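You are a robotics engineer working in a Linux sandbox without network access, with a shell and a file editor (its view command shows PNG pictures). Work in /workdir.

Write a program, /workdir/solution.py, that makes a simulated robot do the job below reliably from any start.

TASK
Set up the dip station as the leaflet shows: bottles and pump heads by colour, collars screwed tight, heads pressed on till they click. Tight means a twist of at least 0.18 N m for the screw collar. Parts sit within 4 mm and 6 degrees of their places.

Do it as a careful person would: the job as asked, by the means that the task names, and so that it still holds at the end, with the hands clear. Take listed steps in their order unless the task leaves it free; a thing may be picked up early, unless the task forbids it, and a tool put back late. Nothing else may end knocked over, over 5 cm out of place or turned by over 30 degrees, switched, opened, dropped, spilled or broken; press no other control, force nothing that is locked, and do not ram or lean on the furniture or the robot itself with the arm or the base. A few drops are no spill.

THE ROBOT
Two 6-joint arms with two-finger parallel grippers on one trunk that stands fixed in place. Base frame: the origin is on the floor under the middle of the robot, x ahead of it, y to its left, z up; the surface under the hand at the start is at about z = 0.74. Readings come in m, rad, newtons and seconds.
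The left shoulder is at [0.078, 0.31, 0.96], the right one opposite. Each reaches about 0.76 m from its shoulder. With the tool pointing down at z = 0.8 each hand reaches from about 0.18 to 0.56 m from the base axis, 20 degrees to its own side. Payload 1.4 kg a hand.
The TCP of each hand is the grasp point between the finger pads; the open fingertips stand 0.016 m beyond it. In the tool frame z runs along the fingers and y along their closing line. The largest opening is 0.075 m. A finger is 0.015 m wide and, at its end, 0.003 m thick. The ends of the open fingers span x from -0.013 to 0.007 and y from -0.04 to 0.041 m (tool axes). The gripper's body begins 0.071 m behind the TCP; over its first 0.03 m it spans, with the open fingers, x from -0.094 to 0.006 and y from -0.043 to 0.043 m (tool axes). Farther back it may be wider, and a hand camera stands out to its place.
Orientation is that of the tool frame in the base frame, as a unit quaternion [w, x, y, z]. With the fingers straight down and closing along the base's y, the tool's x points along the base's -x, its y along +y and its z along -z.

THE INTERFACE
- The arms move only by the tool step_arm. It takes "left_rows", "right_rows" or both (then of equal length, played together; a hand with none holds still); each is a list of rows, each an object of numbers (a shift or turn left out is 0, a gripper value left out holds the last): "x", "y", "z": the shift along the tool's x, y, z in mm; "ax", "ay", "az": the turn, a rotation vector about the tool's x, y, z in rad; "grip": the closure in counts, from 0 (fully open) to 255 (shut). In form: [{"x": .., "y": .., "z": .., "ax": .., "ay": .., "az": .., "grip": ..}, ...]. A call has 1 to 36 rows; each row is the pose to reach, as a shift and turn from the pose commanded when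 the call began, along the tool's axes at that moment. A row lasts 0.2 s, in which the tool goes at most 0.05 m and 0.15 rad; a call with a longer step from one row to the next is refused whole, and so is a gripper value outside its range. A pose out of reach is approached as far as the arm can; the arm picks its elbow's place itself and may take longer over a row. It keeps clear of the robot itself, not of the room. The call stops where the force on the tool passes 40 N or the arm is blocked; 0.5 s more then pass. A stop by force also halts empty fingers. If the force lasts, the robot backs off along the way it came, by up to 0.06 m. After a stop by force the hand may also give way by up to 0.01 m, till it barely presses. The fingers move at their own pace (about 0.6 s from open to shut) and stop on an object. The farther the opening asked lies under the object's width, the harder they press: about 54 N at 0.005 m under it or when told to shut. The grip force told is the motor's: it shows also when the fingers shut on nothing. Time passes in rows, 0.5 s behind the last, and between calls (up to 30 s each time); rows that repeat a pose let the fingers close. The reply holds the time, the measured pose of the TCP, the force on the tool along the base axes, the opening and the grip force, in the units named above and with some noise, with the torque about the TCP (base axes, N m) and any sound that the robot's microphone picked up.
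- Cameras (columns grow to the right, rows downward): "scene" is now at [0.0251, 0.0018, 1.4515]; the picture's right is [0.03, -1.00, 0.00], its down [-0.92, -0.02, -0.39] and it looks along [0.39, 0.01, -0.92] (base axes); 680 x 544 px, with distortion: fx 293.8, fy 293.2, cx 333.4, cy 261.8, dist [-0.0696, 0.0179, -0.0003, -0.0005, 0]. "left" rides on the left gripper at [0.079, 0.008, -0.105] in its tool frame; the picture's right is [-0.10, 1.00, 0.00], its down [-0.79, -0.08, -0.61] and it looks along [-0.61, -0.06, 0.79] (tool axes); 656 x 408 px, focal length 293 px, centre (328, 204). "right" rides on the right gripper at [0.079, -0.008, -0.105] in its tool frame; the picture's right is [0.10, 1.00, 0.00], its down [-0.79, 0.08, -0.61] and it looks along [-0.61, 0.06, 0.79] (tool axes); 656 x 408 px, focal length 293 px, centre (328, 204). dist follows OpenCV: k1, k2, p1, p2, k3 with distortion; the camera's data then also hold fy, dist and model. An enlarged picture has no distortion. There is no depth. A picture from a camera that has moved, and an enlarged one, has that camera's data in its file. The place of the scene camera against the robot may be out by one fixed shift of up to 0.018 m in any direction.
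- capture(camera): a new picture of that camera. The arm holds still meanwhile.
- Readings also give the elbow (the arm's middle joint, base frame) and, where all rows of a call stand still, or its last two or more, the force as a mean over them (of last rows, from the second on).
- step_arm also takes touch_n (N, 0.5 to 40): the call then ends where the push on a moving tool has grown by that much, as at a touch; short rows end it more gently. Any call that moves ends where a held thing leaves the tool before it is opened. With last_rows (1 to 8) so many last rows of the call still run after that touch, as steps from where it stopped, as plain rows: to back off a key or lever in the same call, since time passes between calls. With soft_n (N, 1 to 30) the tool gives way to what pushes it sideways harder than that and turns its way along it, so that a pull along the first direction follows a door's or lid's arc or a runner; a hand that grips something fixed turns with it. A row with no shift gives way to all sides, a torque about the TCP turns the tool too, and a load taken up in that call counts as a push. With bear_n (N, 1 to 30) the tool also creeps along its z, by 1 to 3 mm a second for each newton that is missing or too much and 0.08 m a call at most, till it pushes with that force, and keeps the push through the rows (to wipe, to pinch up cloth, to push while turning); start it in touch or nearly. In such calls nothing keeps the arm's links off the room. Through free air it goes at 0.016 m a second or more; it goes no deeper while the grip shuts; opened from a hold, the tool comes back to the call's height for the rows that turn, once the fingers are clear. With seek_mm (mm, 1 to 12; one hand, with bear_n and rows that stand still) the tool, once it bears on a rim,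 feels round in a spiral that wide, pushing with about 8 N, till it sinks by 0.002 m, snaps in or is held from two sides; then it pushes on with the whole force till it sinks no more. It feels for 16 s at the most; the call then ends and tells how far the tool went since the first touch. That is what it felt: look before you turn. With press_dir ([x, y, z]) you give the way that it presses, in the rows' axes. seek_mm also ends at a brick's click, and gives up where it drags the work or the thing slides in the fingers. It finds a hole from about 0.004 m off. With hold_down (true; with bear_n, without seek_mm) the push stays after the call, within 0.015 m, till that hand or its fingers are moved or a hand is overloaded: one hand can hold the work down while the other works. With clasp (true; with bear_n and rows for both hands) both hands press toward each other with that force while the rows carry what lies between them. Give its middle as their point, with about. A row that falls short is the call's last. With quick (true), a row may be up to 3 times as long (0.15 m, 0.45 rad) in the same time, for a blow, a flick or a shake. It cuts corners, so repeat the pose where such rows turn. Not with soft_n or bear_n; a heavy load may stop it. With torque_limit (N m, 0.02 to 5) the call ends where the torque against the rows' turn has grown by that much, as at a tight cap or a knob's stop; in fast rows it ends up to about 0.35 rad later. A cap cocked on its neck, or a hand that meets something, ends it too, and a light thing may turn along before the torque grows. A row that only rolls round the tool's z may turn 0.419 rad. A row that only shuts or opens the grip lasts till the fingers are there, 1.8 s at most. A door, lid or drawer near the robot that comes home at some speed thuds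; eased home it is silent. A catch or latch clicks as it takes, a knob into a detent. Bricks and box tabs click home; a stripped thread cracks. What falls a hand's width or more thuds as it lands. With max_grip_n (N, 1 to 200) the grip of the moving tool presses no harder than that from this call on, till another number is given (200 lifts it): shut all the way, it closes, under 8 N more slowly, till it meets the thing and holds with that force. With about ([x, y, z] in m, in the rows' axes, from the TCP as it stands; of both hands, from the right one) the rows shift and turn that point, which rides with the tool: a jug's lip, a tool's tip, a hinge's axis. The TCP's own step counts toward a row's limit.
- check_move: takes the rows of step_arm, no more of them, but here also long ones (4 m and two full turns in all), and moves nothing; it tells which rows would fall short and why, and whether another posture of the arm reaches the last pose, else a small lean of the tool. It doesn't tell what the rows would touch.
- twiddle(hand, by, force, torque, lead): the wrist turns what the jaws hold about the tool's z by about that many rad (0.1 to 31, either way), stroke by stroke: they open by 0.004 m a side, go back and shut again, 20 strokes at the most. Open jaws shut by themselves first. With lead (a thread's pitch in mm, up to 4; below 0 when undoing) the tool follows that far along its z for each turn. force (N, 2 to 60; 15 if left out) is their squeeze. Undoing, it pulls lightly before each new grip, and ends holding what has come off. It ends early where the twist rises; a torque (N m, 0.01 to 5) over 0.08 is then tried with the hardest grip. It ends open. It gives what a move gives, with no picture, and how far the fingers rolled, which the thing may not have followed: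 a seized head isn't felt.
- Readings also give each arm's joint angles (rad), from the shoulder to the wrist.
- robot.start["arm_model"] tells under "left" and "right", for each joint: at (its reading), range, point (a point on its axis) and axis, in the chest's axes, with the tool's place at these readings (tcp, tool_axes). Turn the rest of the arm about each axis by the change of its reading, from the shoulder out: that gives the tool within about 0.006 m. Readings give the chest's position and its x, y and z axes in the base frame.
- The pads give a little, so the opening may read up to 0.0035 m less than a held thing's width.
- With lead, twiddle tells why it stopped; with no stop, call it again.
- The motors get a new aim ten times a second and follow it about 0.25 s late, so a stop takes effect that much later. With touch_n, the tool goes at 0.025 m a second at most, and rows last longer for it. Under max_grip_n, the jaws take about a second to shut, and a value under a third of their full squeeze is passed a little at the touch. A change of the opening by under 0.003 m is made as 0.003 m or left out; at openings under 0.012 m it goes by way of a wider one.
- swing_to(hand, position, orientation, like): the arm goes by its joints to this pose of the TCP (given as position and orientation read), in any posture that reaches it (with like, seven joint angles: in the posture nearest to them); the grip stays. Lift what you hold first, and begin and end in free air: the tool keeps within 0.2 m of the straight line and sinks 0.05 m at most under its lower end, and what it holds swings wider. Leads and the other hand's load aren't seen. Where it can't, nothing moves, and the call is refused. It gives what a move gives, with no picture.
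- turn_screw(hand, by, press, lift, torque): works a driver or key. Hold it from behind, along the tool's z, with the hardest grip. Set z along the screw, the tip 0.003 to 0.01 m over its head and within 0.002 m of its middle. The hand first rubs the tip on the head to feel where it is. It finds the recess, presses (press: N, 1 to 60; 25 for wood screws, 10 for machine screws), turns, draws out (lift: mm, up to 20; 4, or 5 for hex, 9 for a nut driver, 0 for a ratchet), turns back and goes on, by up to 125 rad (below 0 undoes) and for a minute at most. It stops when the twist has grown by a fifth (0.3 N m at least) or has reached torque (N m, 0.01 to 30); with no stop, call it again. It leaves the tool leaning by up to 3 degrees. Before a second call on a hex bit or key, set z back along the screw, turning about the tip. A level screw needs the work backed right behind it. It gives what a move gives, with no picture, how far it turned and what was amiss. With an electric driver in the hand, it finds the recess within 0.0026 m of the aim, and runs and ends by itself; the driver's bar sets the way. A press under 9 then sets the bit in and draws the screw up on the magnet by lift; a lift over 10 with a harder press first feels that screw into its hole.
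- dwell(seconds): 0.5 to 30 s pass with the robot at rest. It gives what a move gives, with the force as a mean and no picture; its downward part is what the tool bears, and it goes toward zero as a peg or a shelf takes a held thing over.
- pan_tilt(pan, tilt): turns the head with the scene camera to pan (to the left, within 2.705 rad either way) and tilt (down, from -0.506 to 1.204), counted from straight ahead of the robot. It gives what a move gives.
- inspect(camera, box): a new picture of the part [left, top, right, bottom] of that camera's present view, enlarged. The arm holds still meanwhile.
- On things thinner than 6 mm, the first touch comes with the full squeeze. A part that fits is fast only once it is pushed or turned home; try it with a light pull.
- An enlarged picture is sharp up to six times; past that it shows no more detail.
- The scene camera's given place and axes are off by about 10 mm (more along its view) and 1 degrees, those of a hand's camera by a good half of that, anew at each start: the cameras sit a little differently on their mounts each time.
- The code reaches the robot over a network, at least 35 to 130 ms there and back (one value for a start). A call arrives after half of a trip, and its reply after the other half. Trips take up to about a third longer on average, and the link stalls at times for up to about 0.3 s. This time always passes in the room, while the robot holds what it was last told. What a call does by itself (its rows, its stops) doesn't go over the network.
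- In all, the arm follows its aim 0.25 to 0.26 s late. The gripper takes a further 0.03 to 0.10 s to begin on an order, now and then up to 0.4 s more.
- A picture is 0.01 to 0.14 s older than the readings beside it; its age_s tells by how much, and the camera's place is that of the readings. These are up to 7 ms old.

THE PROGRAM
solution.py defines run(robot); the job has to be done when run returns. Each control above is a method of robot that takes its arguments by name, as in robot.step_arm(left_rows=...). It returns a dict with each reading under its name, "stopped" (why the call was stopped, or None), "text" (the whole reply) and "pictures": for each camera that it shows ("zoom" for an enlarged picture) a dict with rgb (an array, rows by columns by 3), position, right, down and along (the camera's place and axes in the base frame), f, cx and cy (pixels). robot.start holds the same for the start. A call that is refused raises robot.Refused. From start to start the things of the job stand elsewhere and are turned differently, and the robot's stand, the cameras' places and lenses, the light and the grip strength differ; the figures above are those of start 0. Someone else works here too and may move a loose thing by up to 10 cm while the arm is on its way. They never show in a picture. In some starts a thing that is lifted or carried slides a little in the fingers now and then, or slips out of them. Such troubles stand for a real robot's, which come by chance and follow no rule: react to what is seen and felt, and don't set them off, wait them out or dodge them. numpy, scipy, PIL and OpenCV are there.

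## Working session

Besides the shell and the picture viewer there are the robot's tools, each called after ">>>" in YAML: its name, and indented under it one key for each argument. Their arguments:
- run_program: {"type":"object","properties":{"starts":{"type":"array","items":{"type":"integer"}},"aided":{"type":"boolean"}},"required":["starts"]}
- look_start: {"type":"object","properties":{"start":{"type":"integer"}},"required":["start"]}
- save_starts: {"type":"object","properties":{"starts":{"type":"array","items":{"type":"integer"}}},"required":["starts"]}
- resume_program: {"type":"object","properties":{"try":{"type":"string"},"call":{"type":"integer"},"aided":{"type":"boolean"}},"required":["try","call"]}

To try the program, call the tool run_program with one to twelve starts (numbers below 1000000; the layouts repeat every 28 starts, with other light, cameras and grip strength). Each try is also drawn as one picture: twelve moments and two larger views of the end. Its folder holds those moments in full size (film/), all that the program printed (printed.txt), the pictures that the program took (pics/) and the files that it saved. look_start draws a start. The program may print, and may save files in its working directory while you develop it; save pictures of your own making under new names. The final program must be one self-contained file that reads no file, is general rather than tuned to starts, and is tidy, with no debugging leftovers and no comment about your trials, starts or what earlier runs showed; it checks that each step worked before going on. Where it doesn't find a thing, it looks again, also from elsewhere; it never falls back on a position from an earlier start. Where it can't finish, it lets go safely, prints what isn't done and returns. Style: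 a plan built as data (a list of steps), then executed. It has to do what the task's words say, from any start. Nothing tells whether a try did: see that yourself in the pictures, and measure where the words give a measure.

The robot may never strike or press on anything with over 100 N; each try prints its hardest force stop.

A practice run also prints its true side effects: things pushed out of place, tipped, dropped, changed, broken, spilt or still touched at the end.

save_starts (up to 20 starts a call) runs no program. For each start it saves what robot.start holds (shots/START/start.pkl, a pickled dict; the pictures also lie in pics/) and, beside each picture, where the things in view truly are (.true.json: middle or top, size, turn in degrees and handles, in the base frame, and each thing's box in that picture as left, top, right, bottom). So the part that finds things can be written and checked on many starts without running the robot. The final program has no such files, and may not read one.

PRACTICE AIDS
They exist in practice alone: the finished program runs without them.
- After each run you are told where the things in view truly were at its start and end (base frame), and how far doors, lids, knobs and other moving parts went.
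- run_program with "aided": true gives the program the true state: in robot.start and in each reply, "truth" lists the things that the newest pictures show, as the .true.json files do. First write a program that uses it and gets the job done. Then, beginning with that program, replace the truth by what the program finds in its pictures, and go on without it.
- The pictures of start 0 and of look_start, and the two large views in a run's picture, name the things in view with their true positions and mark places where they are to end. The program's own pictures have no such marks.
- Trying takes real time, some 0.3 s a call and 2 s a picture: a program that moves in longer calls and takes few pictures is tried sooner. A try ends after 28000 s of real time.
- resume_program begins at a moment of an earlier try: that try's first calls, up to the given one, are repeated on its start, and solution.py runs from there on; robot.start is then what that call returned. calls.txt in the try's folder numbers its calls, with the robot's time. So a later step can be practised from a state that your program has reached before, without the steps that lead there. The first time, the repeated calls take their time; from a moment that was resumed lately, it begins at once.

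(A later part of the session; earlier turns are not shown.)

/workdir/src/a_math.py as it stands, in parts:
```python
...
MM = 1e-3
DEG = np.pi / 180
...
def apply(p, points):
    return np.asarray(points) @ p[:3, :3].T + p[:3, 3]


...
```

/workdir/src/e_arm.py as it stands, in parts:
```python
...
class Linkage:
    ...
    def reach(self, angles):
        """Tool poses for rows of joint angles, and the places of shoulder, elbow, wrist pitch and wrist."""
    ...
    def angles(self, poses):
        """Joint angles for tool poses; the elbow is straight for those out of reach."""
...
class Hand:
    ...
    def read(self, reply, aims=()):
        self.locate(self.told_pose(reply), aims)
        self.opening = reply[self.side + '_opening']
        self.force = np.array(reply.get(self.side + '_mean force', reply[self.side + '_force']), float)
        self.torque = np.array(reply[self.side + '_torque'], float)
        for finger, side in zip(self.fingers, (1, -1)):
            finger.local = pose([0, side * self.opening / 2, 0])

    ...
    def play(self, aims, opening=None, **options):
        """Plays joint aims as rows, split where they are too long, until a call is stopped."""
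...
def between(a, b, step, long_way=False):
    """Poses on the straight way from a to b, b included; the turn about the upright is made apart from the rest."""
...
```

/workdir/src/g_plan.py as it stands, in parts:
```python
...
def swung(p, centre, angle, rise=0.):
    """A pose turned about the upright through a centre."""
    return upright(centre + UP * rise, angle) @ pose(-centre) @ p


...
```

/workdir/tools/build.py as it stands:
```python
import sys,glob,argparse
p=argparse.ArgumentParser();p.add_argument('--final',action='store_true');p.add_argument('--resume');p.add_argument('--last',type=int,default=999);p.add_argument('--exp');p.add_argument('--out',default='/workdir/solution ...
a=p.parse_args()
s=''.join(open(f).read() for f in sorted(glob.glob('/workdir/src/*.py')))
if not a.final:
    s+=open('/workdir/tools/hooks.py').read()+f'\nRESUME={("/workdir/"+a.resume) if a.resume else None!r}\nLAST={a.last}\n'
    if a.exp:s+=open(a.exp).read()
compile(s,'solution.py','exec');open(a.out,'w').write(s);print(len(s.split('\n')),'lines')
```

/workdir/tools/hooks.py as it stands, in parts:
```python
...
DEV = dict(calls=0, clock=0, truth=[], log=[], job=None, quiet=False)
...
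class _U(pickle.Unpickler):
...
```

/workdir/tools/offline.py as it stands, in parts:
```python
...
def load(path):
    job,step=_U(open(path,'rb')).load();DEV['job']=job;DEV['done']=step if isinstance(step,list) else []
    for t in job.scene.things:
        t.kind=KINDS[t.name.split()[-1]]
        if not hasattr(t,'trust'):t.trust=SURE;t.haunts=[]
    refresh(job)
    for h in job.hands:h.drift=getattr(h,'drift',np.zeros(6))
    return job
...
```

```bash
cd /workdir; grep -v "stops so far" runs/053_start69/log.txt | awk -F'[][ ]' '$2>=700' | grep -v "look " | cut -c1-230 | head -150
```

```text
[701 1187s]   confirm collar True 0.90 64 w0.93 m0.98  moved [ 0.2 -0.1 -0.  -0.1  0.1 -0. ] err [0.5 0.4 0.3] yaw 2.0 tilt 0
[703 1194s]   stroke 96 [0.02, 0.01, 0.05] [-3.4 -2.5  0.2] [  0.4   0.2 113.8]
[706 1199s]   confirm collar True 0.75 55 w0.74 m0.98  moved [ 0.3 -0.1  0.1  0.   0.1 -0. ] err [0.7 0.4 0.6] yaw 7.1 tilt 0
[708 1206s]   stroke 95 [0.01, 0.03, 0.08] [-2.4 -2.7  0.8] [  0.6   0.1 113. ]
[711 1211s]   confirm collar True 0.76 55 w0.60 m0.97  moved [ 0.  -0.1  0.2  0.3 -0.1 -0. ] err [0.3 1.3 1. ] yaw -3.9 tilt 0
[714 1219s]   stroke 95 [0.1, 0.07, 0.05] [-3.9 -2.3  0.8] [  0.3   0.1 112.4]
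[717 1224s]   confirm collar True 0.87 61 w0.87 m0.99 WIDE 0.96 69 w0.90 m0.98 moved [ 0.4 -0.3 -0.6 -1.1  0.6  0. ] err [0.7 0.4 0.6] yaw -0.9 tilt 0
[719 1230s]   stroke 95 [0.02, 0.07, 0.08] [-2.9 -2.1  0.7] [  0.6  -0.  111.1]
[722 1235s]   confirm collar True 0.83 60 w0.82 m0.98 WIDE 0.94 66 w0.93 m0.98 moved [ 0.3 -0.3  0.1 -1.   0.3  0. ] err [0.7 0.3 0.9] yaw 3.1 tilt 0
[724 1242s]    robot: right stopped in row 18 (right hand): the torque grew by the amount asked; the commanded pose is now the measured one 
[724 1242s]   stroke 72 [0.09, 0.04, -0.24] [0.9 1.  2.2] [  0.6  -0.1 110.3]
[726 1242s]     after release [(-90.0, 0), (-55.0, 0), (-96.0, 0)]
[728 1246s]   confirm collar True 0.70 49 w0.55 m0.96  moved [-0.1 -0.   0.1 -0.1  0.1 -0. ] err [0.2 0.5 0.6] yaw 7.1 tilt 0
[739 1260s]     twist [10.1 11.7 14.3 16.2] [0.12, 0.03, 0.6] [ 0.6 -3.1  2. ]
[743 1263s]     before release [(-91.0, 0), (-57.0, 0), (-112.0, 0)]
[743 1263s]   stroke 16 [-0.06, 0.0, 0.04] [-3.  -1.  -0.2] [  0.1   0.2 110.1]
[745 1265s]     after release [(-91.0, 0), (-57.0, 0), (-112.0, 0)]
[747 1266s]   confirm collar True 0.85 60 w0.93 m0.99  moved [-0.  -0.  -0.1 -0.1 -0.   0. ] err [0.3 1.4 0.5] yaw 6.1 tilt 0
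[750 1270s]     twist [2.9] [-0.02, 0.25, 0.62] [ 4.  -1.2  0.9]
[754 1274s]     before release [(-91.0, 0), (-57.0, 0), (-113.0, 0)]
[754 1274s]   stroke 3 [0.02, -0.09, 0.03] [-3.5 -0.3  0.2] [  0.3   0.1 110. ]
[756 1275s]     after release [(-91.0, 0), (-57.0, 0), (-113.0, 0)]
[759 1277s]   confirm collar True 0.86 119 w0.87 m1.00  moved [-0.   0.1  0.1 -0.2  0.1 -0. ] err [0.3 0.6 0.6] yaw -5.9 tilt 0
[760 1277s] TIGHT [  0.3   0.3 110.1  -0.1  -0.1   1. ] [(-91.0, 0), (-57.0, 0), (-113.0, 0)]
[760 1277s] STEP 13 press the head onto the middle pump
[760 1277s] HOP yellow head right lean 50 True [615.8  -5.6 908.3] tilt 0>0
[763 1290s]   confirm yellow head True 0.86 86 w0.85 m0.90  moved [0.  0.1 0.  0.  0.  0. ] err [ 0.1 -0.7 -0.1] yaw -0.3 tilt 0
[768 1296s]   confirm yellow head True 0.85 99 w0.88 m0.86  moved [-0.   0.1  0.   0.   0.   0. ] err [ 0.  -0.6 -0.1] yaw -0.3 tilt 0
[769 1298s]   gripped 28.400000000000002 [-0.1 -0.2 -0.7  0.  -0.3 -0.3] [-1.4  0.7  1.4]
[772 1300s]   confirm yellow head True 0.84 93 w0.83 m0.89  moved [-0.1 -0.   0.2  0.2  0.4  3.2] err [ 0.7 -0.5  0.7] yaw -0.3 tilt 0
[775 1312s]   confirm yellow head True 0.65 153 w0.72 m0.90  moved [ 0.1 -0.1 -0.   0.1  0.1  0.1] err [1.8 0.9 0.7] yaw 0.2 tilt 1
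[775 1312s]   line up [ 1.5 -1.5  9.5  0.6  0.   0.2]
[778 1315s]   confirm yellow head True 0.70 173 w0.86 m0.90  moved [-0.1 -0.2  0.2 -0.  -0.1 -0. ] err [1.5 0.6 0.4] yaw 0.2 tilt 1
[778 1315s]   line up [ 0.3 -0.1  1.3 -0.7 -0.3  0.2]
[779 1318s]   lowered [ 1.2  0.9  9.7 -0.3 -0.5 -0.1] [0.4 0.5 0.8]
[781 1318s]   confirm yellow head True 0.67 166 w0.80 m0.89  moved [-0.2 -0.2  0.1 -0.   0.   0.1] err [0.6 0.6 0.3] yaw -0.0 tilt 1
[781 1318s] ON [-0.7  0.4 -1.8 -0.3 -0.4 -0. ]
[782 1321s]   press [-2.2 -1.3  4.1]
[783 1322s]   press [-0.5 -0.7 11. ]
[784 1324s]   press [-2.1 -0.9 15.3]
[785 1325s]   press [-0.4 -0.8 17.3]
[788 1326s]   confirm yellow head True 0.68 167 w0.84 m0.89  moved [0.5 0.  0.  0.  0.1 0. ] err [2.2 0.8 0.4] yaw 0.1 tilt 0
[793 1332s]   confirm yellow head True 0.85 187 w0.85 m0.95  moved [ 0.5  0.7 -0.   0.4  1.   0.6] err [0.8 0.2 0.5] yaw 0.8 tilt 1
[793 1332s] HEAD [ -0.7   0.4 -10.    0.4   1.    0.8]
[793 1332s] STEP 14 press the head onto the left pump
[793 1332s] HOP red head left lean 50 True [617.2  79.9 908.3] tilt 0>0
[797 1346s]   confirm red head False 0.00 0 w0.00 m0.00  moved [0. 0. 0. 0. 0. 0.] err [  8.  -93.7  -0.4] yaw -9.8 tilt 0
[797 1346s]   found red head 0.65 89 w0.60 m0.90 g0.69 s1.00 [-268.5 -132.9    0.1   -0.1   -0.1   74.9] err [ -9.8 -31.7  -0.4] yaw -179.1 tilt 0 0.6s
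[797 1346s] TROUBLE the red head isn't where it was
[799 1349s] STEP 15 press the head onto the right pump
[799 1349s] HOP green head right lean 40 True [614.2 -89.5 908.3] tilt 0>0
[803 1364s]   confirm green head True 0.90 86 w0.88 m0.98  moved [-0. -0.  0.  0. -0. -0.] err [ 0.4  0.1 -0.4] yaw -0.5 tilt 0
[808 1370s]   confirm green head True 0.88 106 w0.88 m0.86  moved [-0. -0.  0.  0. -0. -0.] err [ 0.4  0.1 -0.4] yaw -0.5 tilt 0
[809 1372s]   gripped 28.6 [ 0.5 -1.6 -1.3 -0.5 -0.4  0.1] [-0.1  2.   5.2]
[812 1374s]   confirm green head True 0.70 83 w0.80 m0.86  moved [ 0.3 -0.5 -0.6  0.2  0.1 -0.2] err [ 0.1 -0.4 -0.2] yaw -0.4 tilt 0
[815 1384s]   confirm green head True 0.59 151 w0.76 m0.83  moved [-0.9 -0.3  0.2 -0.1  0.3  0.4] err [0.4 0.8 0.4] yaw 0.3 tilt 1
[815 1384s]   line up [ 1.1  1.1 13.1 -0.7  0.4  0.3]
[819 1389s]   confirm green head True 0.60 150 w0.78 m0.83  moved [-0.1  0.1  0.1  0.1 -0.   0. ] err [0.7 0.7 0.3] yaw 0.8 tilt 1
[819 1389s]   line up [ 1.3 -2.   0.2 -0.  -0.3 -0.2]
[825 1396s]   confirm green head True 0.57 141 w0.78 m0.83  moved [ 0.1  0.2 -0.2  0.1 -0.1  0. ] err [0.7 0.4 0.1] yaw 0.2 tilt 1
[825 1396s]   line up [ 0.3  1.8 -2.1 -0.1  0.1  0.2]
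[828 1400s]   confirm green head True 0.65 165 w0.82 m0.83  moved [-0.2 -0.   0.1  0.1 -0.1  0. ] err [0.3 0.5 0.1] yaw -0.3 tilt 1
[828 1400s]   line up [ 0.9 -1.2  1.  -0.1 -0.1 -0.3]
[831 1406s]   lowered [ 3.3  0.7 13.7  0.1 -0.6 -0. ] [-3.5 -1.1 -1.5]
[833 1406s]   confirm green head True 0.60 151 w0.76 m0.83  moved [-0.2  0.1 -0.1  0.1 -0.1  0. ] err [0.8 1.2 0.1] yaw 0.1 tilt 1
[833 1406s] ON [ 1.5  2.   3.1  0.1 -0.6  0.1]
[836 1408s]   confirm green head True 0.55 134 w0.74 m0.83  moved [-0.1  0.1 -0.1  0.  -0.   0. ] err [ 0.5  0.7 -0. ] yaw 0.2 tilt 1
[836 1408s]   line up [ 1.2  2.2 -3.1  0.  -0.3  0.2]
[840 1413s]   confirm green head True 0.58 149 w0.76 m0.83  moved [-0.1  0.   0.1  0.   0.  -0. ] err [0.8 0.8 0.5] yaw 0.6 tilt 1
[840 1413s]   line up [ 1.4 -1.9  0.3  0.  -0.2 -0.4]
[843 1416s]   confirm green head True 0.61 156 w0.78 m0.83  moved [-0.1  0.1 -0.1  0.  -0.1 -0. ] err [0.8 0.8 0.4] yaw 0.3 tilt 1
[843 1416s]   line up [-0.7  1.4 -0.8 -0.2  0.3  0.3]
[847 1420s]   confirm green head True 0.60 153 w0.75 m0.83  moved [-0.1  0.   0.   0.  -0.   0. ] err [0.9 0.3 0.5] yaw -0.2 tilt 1
[847 1420s]   line up [ 1.5 -1.3 -0.6  0.1 -0.2 -0.2]
[850 1426s]   lowered [ 4.2  2.6 10.8  0.6 -1.4 -0. ] [-1.6 -1.1 -1.3]
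[852 1426s]   confirm green head True 0.57 138 w0.75 m0.82  moved [-0.2  0.  -0.  -0.  -0.  -0. ] err [ 0.7  0.6 -0.1] yaw 0.0 tilt 2
[852 1426s] ON [ 2.5  3.5  0.1  0.4 -1.4  0. ]
[855 1429s]   confirm green head True 0.61 154 w0.81 m0.83  moved [-0.3 -0.   0.1 -0.  -0.  -0. ] err [0.8 0.7 0.2] yaw -0.2 tilt 2
[855 1429s]   line up [ 2.6  4.2  4.4  0.3 -1.1 -0.2]
[860 1435s]   confirm green head True 0.58 149 w0.76 m0.83  moved [-0.   0.1 -0.   0.   0.   0. ] err [0.4 0.8 0.1] yaw -0.4 tilt 1
[860 1435s]   line up [ 0.8 -2.9 -1.2 -0.4  0.3 -0.4]
[864 1440s]   confirm green head True 0.60 152 w0.77 m0.83  moved [-0.2  0.1  0.   0.  -0.  -0. ] err [0.4 1.1 0.4] yaw 0.2 tilt 1
[864 1440s]   line up [ 0.   1.7 -0.7 -0.2 -0.1  0.2]
[868 1445s]   confirm green head True 0.59 149 w0.76 m0.83  moved [-0.2 -0.   0.  -0.  -0.   0. ] err [0.1 1.  0.4] yaw -0.3 tilt 1
[868 1445s]   line up [ 0.6 -2.6  0.2 -0.3  0.1 -0.3]
[870 1449s]   lowered [ 3.4  0.2 11.8  0.3 -1.  -0.3] [-3.5 -0.6 -1.3]
[872 1449s]   confirm green head True 0.58 142 w0.77 m0.82  moved [-0.3 -0.   0.  -0.  -0.1  0. ] err [-0.   1.   0.2] yaw -0.3 tilt 1
[872 1449s] ON [ 1.6  0.8  1.3  0.1 -1.  -0.3]
[873 1452s]   lowered [ 3.1  1.6  9.   0.1 -0.8 -0.3] [-3.1 -1.9  0.5]
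[875 1452s]   confirm green head True 0.57 135 w0.79 m0.82  moved [-0.3 -0.  -0.  -0.   0.  -0. ] err [-0.2 -0.  -0.2] yaw -0.4 tilt 1
[875 1452s] ON [ 1.3  0.8 -1.1  0.1 -0.8 -0.4]
[876 1455s]   press [-0.8 -1.1  5.8]
[877 1457s]   press [-0.8 -0.6 11.5]
[878 1458s]   press [-0.6 -0.8 13.2]
[881 1459s]   confirm green head True 0.51 124 w0.66 m0.83  moved [ 0.5  0.3 -0.4  0.  -0.   0.1] err [ 0.9  0.5 -0.3] yaw -0.1 tilt 1
[886 1466s]   confirm green head True 0.83 177 w0.83 m0.94  moved [0.9 1.1 0.6 1.2 1.6 0.3] err [0.9 1.2 0.2] yaw 0.3 tilt 1
[886 1466s] HEAD [-0.1  0.4 -9.4  1.2  1.6  0.3]
[886 1466s] STEP 14 press the head onto the left pump
[886 1466s] HOP red head right lean 10 False [440.   0. 740.] tilt 0>0
[890 1488s]   confirm red head True 0.51 54 w0.41 m0.75  moved [-0.   0.  -0.   0.  -0.   0.4] err [ -9.9 -32.   -0.4] yaw -179.1 tilt 0
[894 1493s]   confirm red head True 0.55 72 w0.41 m0.76  moved [-0.1  0.  -0.   0.  -0.   1. ] err [ -9.7 -32.1  -0.4] yaw -178.1 tilt 0
[896 1496s]   gripped 28.6 [ 0.6 -0.3  0.3  0.  -0.4  0. ] [-1.1 -1.   1.5]
[899 1498s]   confirm red head True 0.45 53 w0.27 m0.79 WIDE 0.50 57 w0.34 m0.81 moved [ 0.6  1.2  0.2 -2.1  1.3 -6.2] err [-11.3 -30.7  -0.8] yaw 175.6 tilt 0
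[902 1504s]   confirm red head False 0.34 83 w0.27 m0.80  moved [0. 0. 0. 0. 0. 0.] err [-22.8 -23.1  -1.4] yaw 176.4 tilt 2
[903 1508s]   lowered [ 1.1  1.   1.1 -0.1 -0.1 -0.1] [0.9 1.6 3.1]
[908 1512s]   confirm red head True 0.54 126 w0.44 m0.78  moved [-0.9 -0.4 -0.   0.  -0.  -0.1] err [-23.1 -23.8  -0.3] yaw 175.8 tilt 0
[908 1512s] HOP red head left lean 40 True [617.2  79.9 908.3] tilt 0>0
[912 1524s]   confirm red head True 0.51 50 w0.33 m0.82  moved [ 0.1 -0.5 -0.  -0.  -0.  -0.2] err [-23.  -24.2  -0.4] yaw 175.6 tilt 0
[917 1530s]   confirm red head True 0.48 58 w0.21 m0.70  moved [ 0.  -0.1 -0.  -0.  -0.  -0.4] err [-23.  -24.2  -0.4] yaw 175.2 tilt 0
[918 1532s]   gripped 28.7 [ 1.1 -0.4 -0.8 -0.2  0.3  0.2] [-0.3 -0.3  2.1]
[921 1534s]   confirm red head True 0.38 45 w0.17 m0.69 WIDE 0.45 49 w0.36 m0.77 moved [  1.    0.6  -0.8  -0.7   1.3 -11.9] err [-23.6 -21.4  -0.1] yaw 162.5 tilt 0
[924 1541s]   confirm red head False 0.36 87 w0.48 m0.73  moved [0. 0. 0. 0. 0. 0.] err [-30.2  -4.7  -0.7] yaw 162.2 tilt 2
[924 1541s]   line up [ 2.  -1.5 14.3 -0.5 -0.5  0.2]
[929 1547s]   confirm red head False 0.34 82 w0.42 m0.73  moved [0. 0. 0. 0. 0. 0.] err [-31.7  -4.3  -1.2] yaw 162.0 tilt 1
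[929 1547s]   line up [ 0.3 -1.1 -0.3 -0.2 -0.  -0. ]
[932 1551s]   confirm red head False 0.35 88 w0.46 m0.73  moved [0. 0. 0. 0. 0. 0.] err [-31.4  -5.   -0.4] yaw 162.1 tilt 1
[932 1551s]   line up [ 0.7  0.3 -0.5  0.1  0.   0.1]
[934 1551s]   confirm red head False 0.36 90 w0.47 m0.73  moved [0. 0. 0. 0. 0. 0.] err [-31.3  -5.   -0.6] yaw 162.1 tilt 1
[934 1551s]   line up [ 0.7  0.3 -0.7  0.1  0.   0.1]
[934 1551s] TROUBLE the red head doesn't show in the fingers as it was taken
[937 1555s]   confirm red head False 0.35 86 w0.46 m0.74  moved [0. 0. 0. 0. 0. 0.] err [-30.3  -4.8  -1.1] yaw 162.1 tilt 1
[938 1557s] RELEASE red head [428.1 115.4 740.2] tilt 1 lean 42
[943 1567s]   confirm red head False 0.37 91 w0.29 m0.79  moved [0. 0. 0. 0. 0. 0.] err [-31.7   9.6  -2.4] yaw 162.4 tilt 3
[944 1570s]   lowered [ 1.9 -0.6 -0.4 -0.1 -0.2 -0.2] [-0.7  0.2  1.2]
[949 1574s]   confirm red head True 0.54 124 w0.45 m0.90  moved [-0.4  0.3 -0.   0.  -0.   1.5] err [-31.4   9.   -0.4] yaw 163.5 tilt 0
[950 1576s] STEP 14 press the head onto the left pump
[950 1576s] HOP red head left lean 40 True [617.3  79.9 908.3] tilt 0>0
[954 1580s]   confirm red head True 0.48 48 w0.27 m0.83  moved [-0.2  0.1 -0.   0.   0.   0. ] err [-31.6   9.1  -0.5] yaw 163.5 tilt 0
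[958 1585s]   confirm red head True 0.60 72 w0.29 m0.78  moved [-0.1  0.  -0.  -0.   0.  -0.1] err [-31.7   9.2  -0.5] yaw 163.4 tilt 0
[961 1590s]   gripped 28.7 [ 0.2 -0.3  0.1 -0.2  0.  -0.2] [-0.5  0.2  0.8]
[964 1591s]   confirm red head True 0.45 51 w0.21 m0.75 WIDE 0.58 61 w0.43 m0.84 moved [  0.7  -0.5  -0.1   1.3   1.5 -12. ] err [-30.1  12.   -0.7] yaw 151.0 tilt 0
[967 1600s]   confirm red head False 0.35 84 w0.48 m0.74  moved [0. 0. 0. 0. 0. 0.] err [-29.4  -7.8  -1. ] yaw 150.3 tilt 1
[967 1600s]   line up [ 1.6  2.5 10.7  0.   0.5  0.3]
[971 1604s]   confirm red head False 0.32 79 w0.43 m0.74  moved [0. 0. 0. 0. 0. 0.] err [-29.8  -7.8  -1. ] yaw 151.1 tilt 2
[971 1604s]   line up [ 0.3 -1.6  0.9 -0.3 -0.1  0.1]
[975 1609s]   confirm red head False 0.34 84 w0.47 m0.74  moved [0. 0. 0. 0. 0. 0.] err [-29.3  -7.4  -1.7] yaw 151.0 tilt 2
[975 1609s]   line up [ 0.9  0.9  2.3 -0.1 -0.3  0. ]
[978 1612s]   confirm red head False 0.34 83 w0.48 m0.74  moved [0. 0. 0. 0. 0. 0.] err [-28.8  -7.4  -0.8] yaw 150.9 tilt 2
[978 1612s]   line up [-0.7 -2.1  0.1  0.1 -0.1 -0.1]
[979 1615s] TROUBLE the red head doesn't show in the fingers as it was taken
[982 1616s]   confirm red head False 0.34 83 w0.47 m0.74  moved [0. 0. 0. 0. 0. 0.] err [-28.8  -7.3  -1.4] yaw 151.1 tilt 2
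[983 1618s] RELEASE red head [428.1 115.4 740.1] tilt 0 lean 42
[988 1628s]   confirm red head False 0.39 96 w0.31 m0.80  moved [0. 0. 0. 0. 0. 0.] err [-31.9   5.7  -1.5] yaw 150.6 tilt 2
[989 1631s]   lowered [ 2.4 -0.9  0.8 -0.6 -0.7 -0. ] [ 0.2 -0.6 -0.5]
[994 1635s]   confirm red head True 0.54 125 w0.43 m0.92  moved [-0.5  0.6  0.   0.  -0.   0.8] err [-32.    6.2  -0.4] yaw 150.9 tilt 0
[995 1637s] STEP 14 press the head onto the left pump
[995 1637s] HOP red head left lean 40 True [617.3  79.9 908.3] tilt 0>0
[999 1641s]   confirm red head True 0.53 50 w0.35 m0.83  moved [-0.2  0.1 -0.   0.   0.   0. ] err [-32.3   6.4  -0.5] yaw 150.9 tilt 0
[1004 1647s]   confirm red head True 0.52 64 w0.24 m0.76  moved [-0.  0. -0.  0.  0. -0.] err [-32.4   6.4  -0.5] yaw 150.9 tilt 0
[1005 1649s]   gripped 28.6 [ 2.4 -1.1  0.4  0.1 -0.3  0.5] [-0.8  1.   0.8]
```

```bash
cd /workdir; cat > tools/exp_sing.py <<'E'

def run(robot):
    DEV['robot'] = robot
    job, _ = _U(open('/workdir/runs/053_start84/ck_0692.pkl', 'rb')).load(); DEV['job'] = job
    L = {l['call']: l for l in pickle.load(open('/workdir/runs/053_start84/log.pkl', 'rb'))}
    h = job.hands[1]; h.read(robot.start); r = robot.dwell(seconds=1); h.read(r); h.aim = h.readings; h.drift = np.zeros(6)
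    DEV['clock'] = r['clock']
    A, B = h.linkage.reach(np.array([L[731]['aim'], L[732]['aim']]))[0]
    def go(path, tag):
        aims = list(h.linkage.angles(np.array(path))); t = DEV['clock']
        r = h.play(aims + aims[-1:]); p = np.array(r['right_position']); f = r['right_force']
        r2 = robot.dwell(seconds=.5); DEV['clock'] = r2['clock']; h.read(r2); h.aim = h.readings; h.drift = np.zeros(6)
        print(tag, 'rows', len(aims) + 1, 'extra %.1f' % (r['clock'] - t - .2 * len(aims) - .7), 'elbow %.0f..%.0f' % (aims[0][2] / DEG, aims[-1][2] / DEG),
              'end', (p - path[-1][:3, 3]) / MM, 'rest', (r2['right_position'] - path[-1][:3, 3]) / MM, f, r['stopped'] or '')
    for k in range(3):
        go(between(B, A, .03), 'out'); go(between(A, B, .03), 'in ')
    centre = apply(B, np.array([-3, 0, 54]) * MM)
    for n in (1, 2, 3, 5, 8, 12, 20):
        path = [swung(B, centre, -a) for a in np.arange(1, n + 1) * .08]
        go(path, 'stroke'); go(path[::-1][1:] + [B], 'back  ')
E
python tools/build.py --exp tools/exp_sing.py
```

```text
2345 lines
```

>>> resume_program:
  try: "053_start84"
  call: 732

```text
start 84: the program ran to its end; ended at 1282 s after 41 calls; force stops 0; side effects: none; picture: runs/055_start84/film.png
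truly, at the start (base frame, m): drip pan middle [0.38, 0.172, 0.752], turned -61.0 degrees; red dip bottle middle [0.68, 0.226, 0.801], turned -93.0 degrees; pump middle [0.628, -0.24, 0.826], turned -90.0 degrees; yellow dip bottle middle [0.525, 0.213, 0.801], turned -97.0 degrees; pump middle [0.628, -0.3, 0.826], turned -90.0 degrees; green dip bottle middle [0.627, 0.407, 0.801], turned -46.0 degrees; pump middle [0.628, -0.36, 0.826], turned -90.0 degrees; screw collar middle [0.56, -0.216, 0.749], turned -94.0 degrees; red pump head middle [0.343, -0.15, 0.752], turned 172.0 degrees; screw collar middle [0.484, -0.251, 0.749], turned -95.0 degrees; yellow pump head middle [0.335, -0.29, 0.752], turned -168.0 degrees; screw collar middle [0.56, -0.371, 0.749], turned -85.0 degrees; green pump head middle [0.42, -0.017, 0.752], turned -151.0 degrees
truly, at the end (base frame, m): drip pan middle [0.539, -0.001, 0.758], turned -90.0 degrees; red dip bottle middle [0.608, 0.085, 0.807], turned -91.0 degrees; pump middle [0.608, 0.085, 0.834], turned -88.0 degrees; yellow dip bottle middle [0.608, 0.0, 0.807], turned -90.0 degrees; pump middle [0.608, -0.001, 0.834], turned -64.0 degrees; green dip bottle middle [0.608, -0.085, 0.807], turned -90.0 degrees; pump middle [0.608, -0.084, 0.834], turned -45.0 degrees; screw collar middle [0.608, -0.085, 0.871], turned -78.0 degrees; red pump head middle [0.343, -0.15, 0.752], turned 172.0 degrees; screw collar middle [0.608, 0.085, 0.865], turned -73.0 degrees; yellow pump head middle [0.335, -0.29, 0.752], turned -168.0 degrees; screw collar middle [0.608, 0.0, 0.865], turned -69.0 degrees; green pump head middle [0.42, -0.017, 0.752], turned -151.0 degrees
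out rows 13 extra 0.0 elbow 31..66 end [0.8 1.6 5.1] rest [0.5 1.  3. ] [3.3, 1.1, -0.6] 
in  rows 13 extra -0.0 elbow 66..16 end [ 7.3 -1.   8.3] rest [ 2.5 -1.3 -0.2] [-3.2, 0.0, -0.3] 
out rows 13 extra 0.2 elbow 31..66 end [-2.5  1.2  1.3] rest [-2.7  0.8  1.2] [2.4, 1.0, -0.6] 
in  rows 13 extra 0.0 elbow 66..16 end [ 5.8 -0.9  7.7] rest [ 1.7 -1.   3.8] [-4.4, 0.1, -0.9] 
out rows 13 extra 0.0 elbow 31..66 end [-1.1  0.6 -2.9] rest [-1.1  0.3 -3. ] [2.4, 0.2, 0.8] 
in  rows 13 extra -0.0 elbow 66..16 end [ 6.  -0.7  7.6] rest [ 1.2 -1.1  3.3] [-3.9, 0.6, -0.9] 
stroke rows 2 extra 0.1 elbow 34..34 end [-5.7  1.6 -3.3] rest [-2.2  2.1 -2. ] [2.9, -0.3, -0.5] 
back   rows 2 extra 0.0 elbow 16..16 end [ 5.1 -0.3  6.9] rest [ 1.1 -1.   2.9] [-4.3, 0.1, -1.4] 
stroke rows 3 extra 0.1 elbow 34..45 end [-4.9 -0.  -5.4] rest [-0.5  0.4 -0.6] [3.1, -0.1, 0.6] 
back   rows 3 extra 0.1 elbow 34..16 end [ 6.1 -1.4  4.3] rest [ 1.5 -2.3 -0.5] [-4.2, 0.0, -1.1] 
stroke rows 4 extra 0.1 elbow 34..53 end [-5.4  1.7 -4.7] rest [-1.3  2.6  0.7] [4.1, 1.0, -0.1] 
back   rows 4 extra 0.1 elbow 45..16 end [ 6.1 -1.3  3.8] rest [ 1.8 -1.   0.3] [-4.3, -0.6, -1.2] 
stroke rows 6 extra 0.1 elbow 34..65 end [-5.3 -0.5 -2.1] rest [-2.2 -0.2 -0.2] [2.6, 0.8, 1.1] 
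back   rows 6 extra 0.1 elbow 60..16 end [ 6.4 -1.   4.2] rest [ 1.6 -1.6 -0.2] [-3.9, 0.7, -0.2] 
stroke rows 9 extra 0.1 elbow 34..76 end [-2.2  1.9 -2. ] rest [-3.1  1.5 -3.5] [2.3, 0.8, -0.7] 
back   rows 9 extra 0.1 elbow 73..16 end [ 9.3 -0.3  9.2] rest [ 2.7 -1.   4.2] [-2.3, 0.4, 0.3] 
stroke rows 13 extra 0.1 elbow 34..83 end [-2.1  1.  -2. ] rest [-3.3  0.3 -3.8] [2.4, 0.6, -0.3] 
back   rows 13 extra 0.1 elbow 82..16 end [ 6.6 -1.1  8. ] rest [ 2.2 -1.3  3.3] [-4.1, -0.8, -0.8] 
stroke rows 21 extra 0.1 elbow 34..70 end [0.2 3.5 3.5] rest [0.  2.9 3.3] [-2.0, -1.5, -1.3] 
back   rows 21 extra 0.1 elbow 73..16 end [ 3.8 -3.2  2.6] rest [-0.9 -3.6 -1.9] [-3.4, 0.1, -0.6]
```

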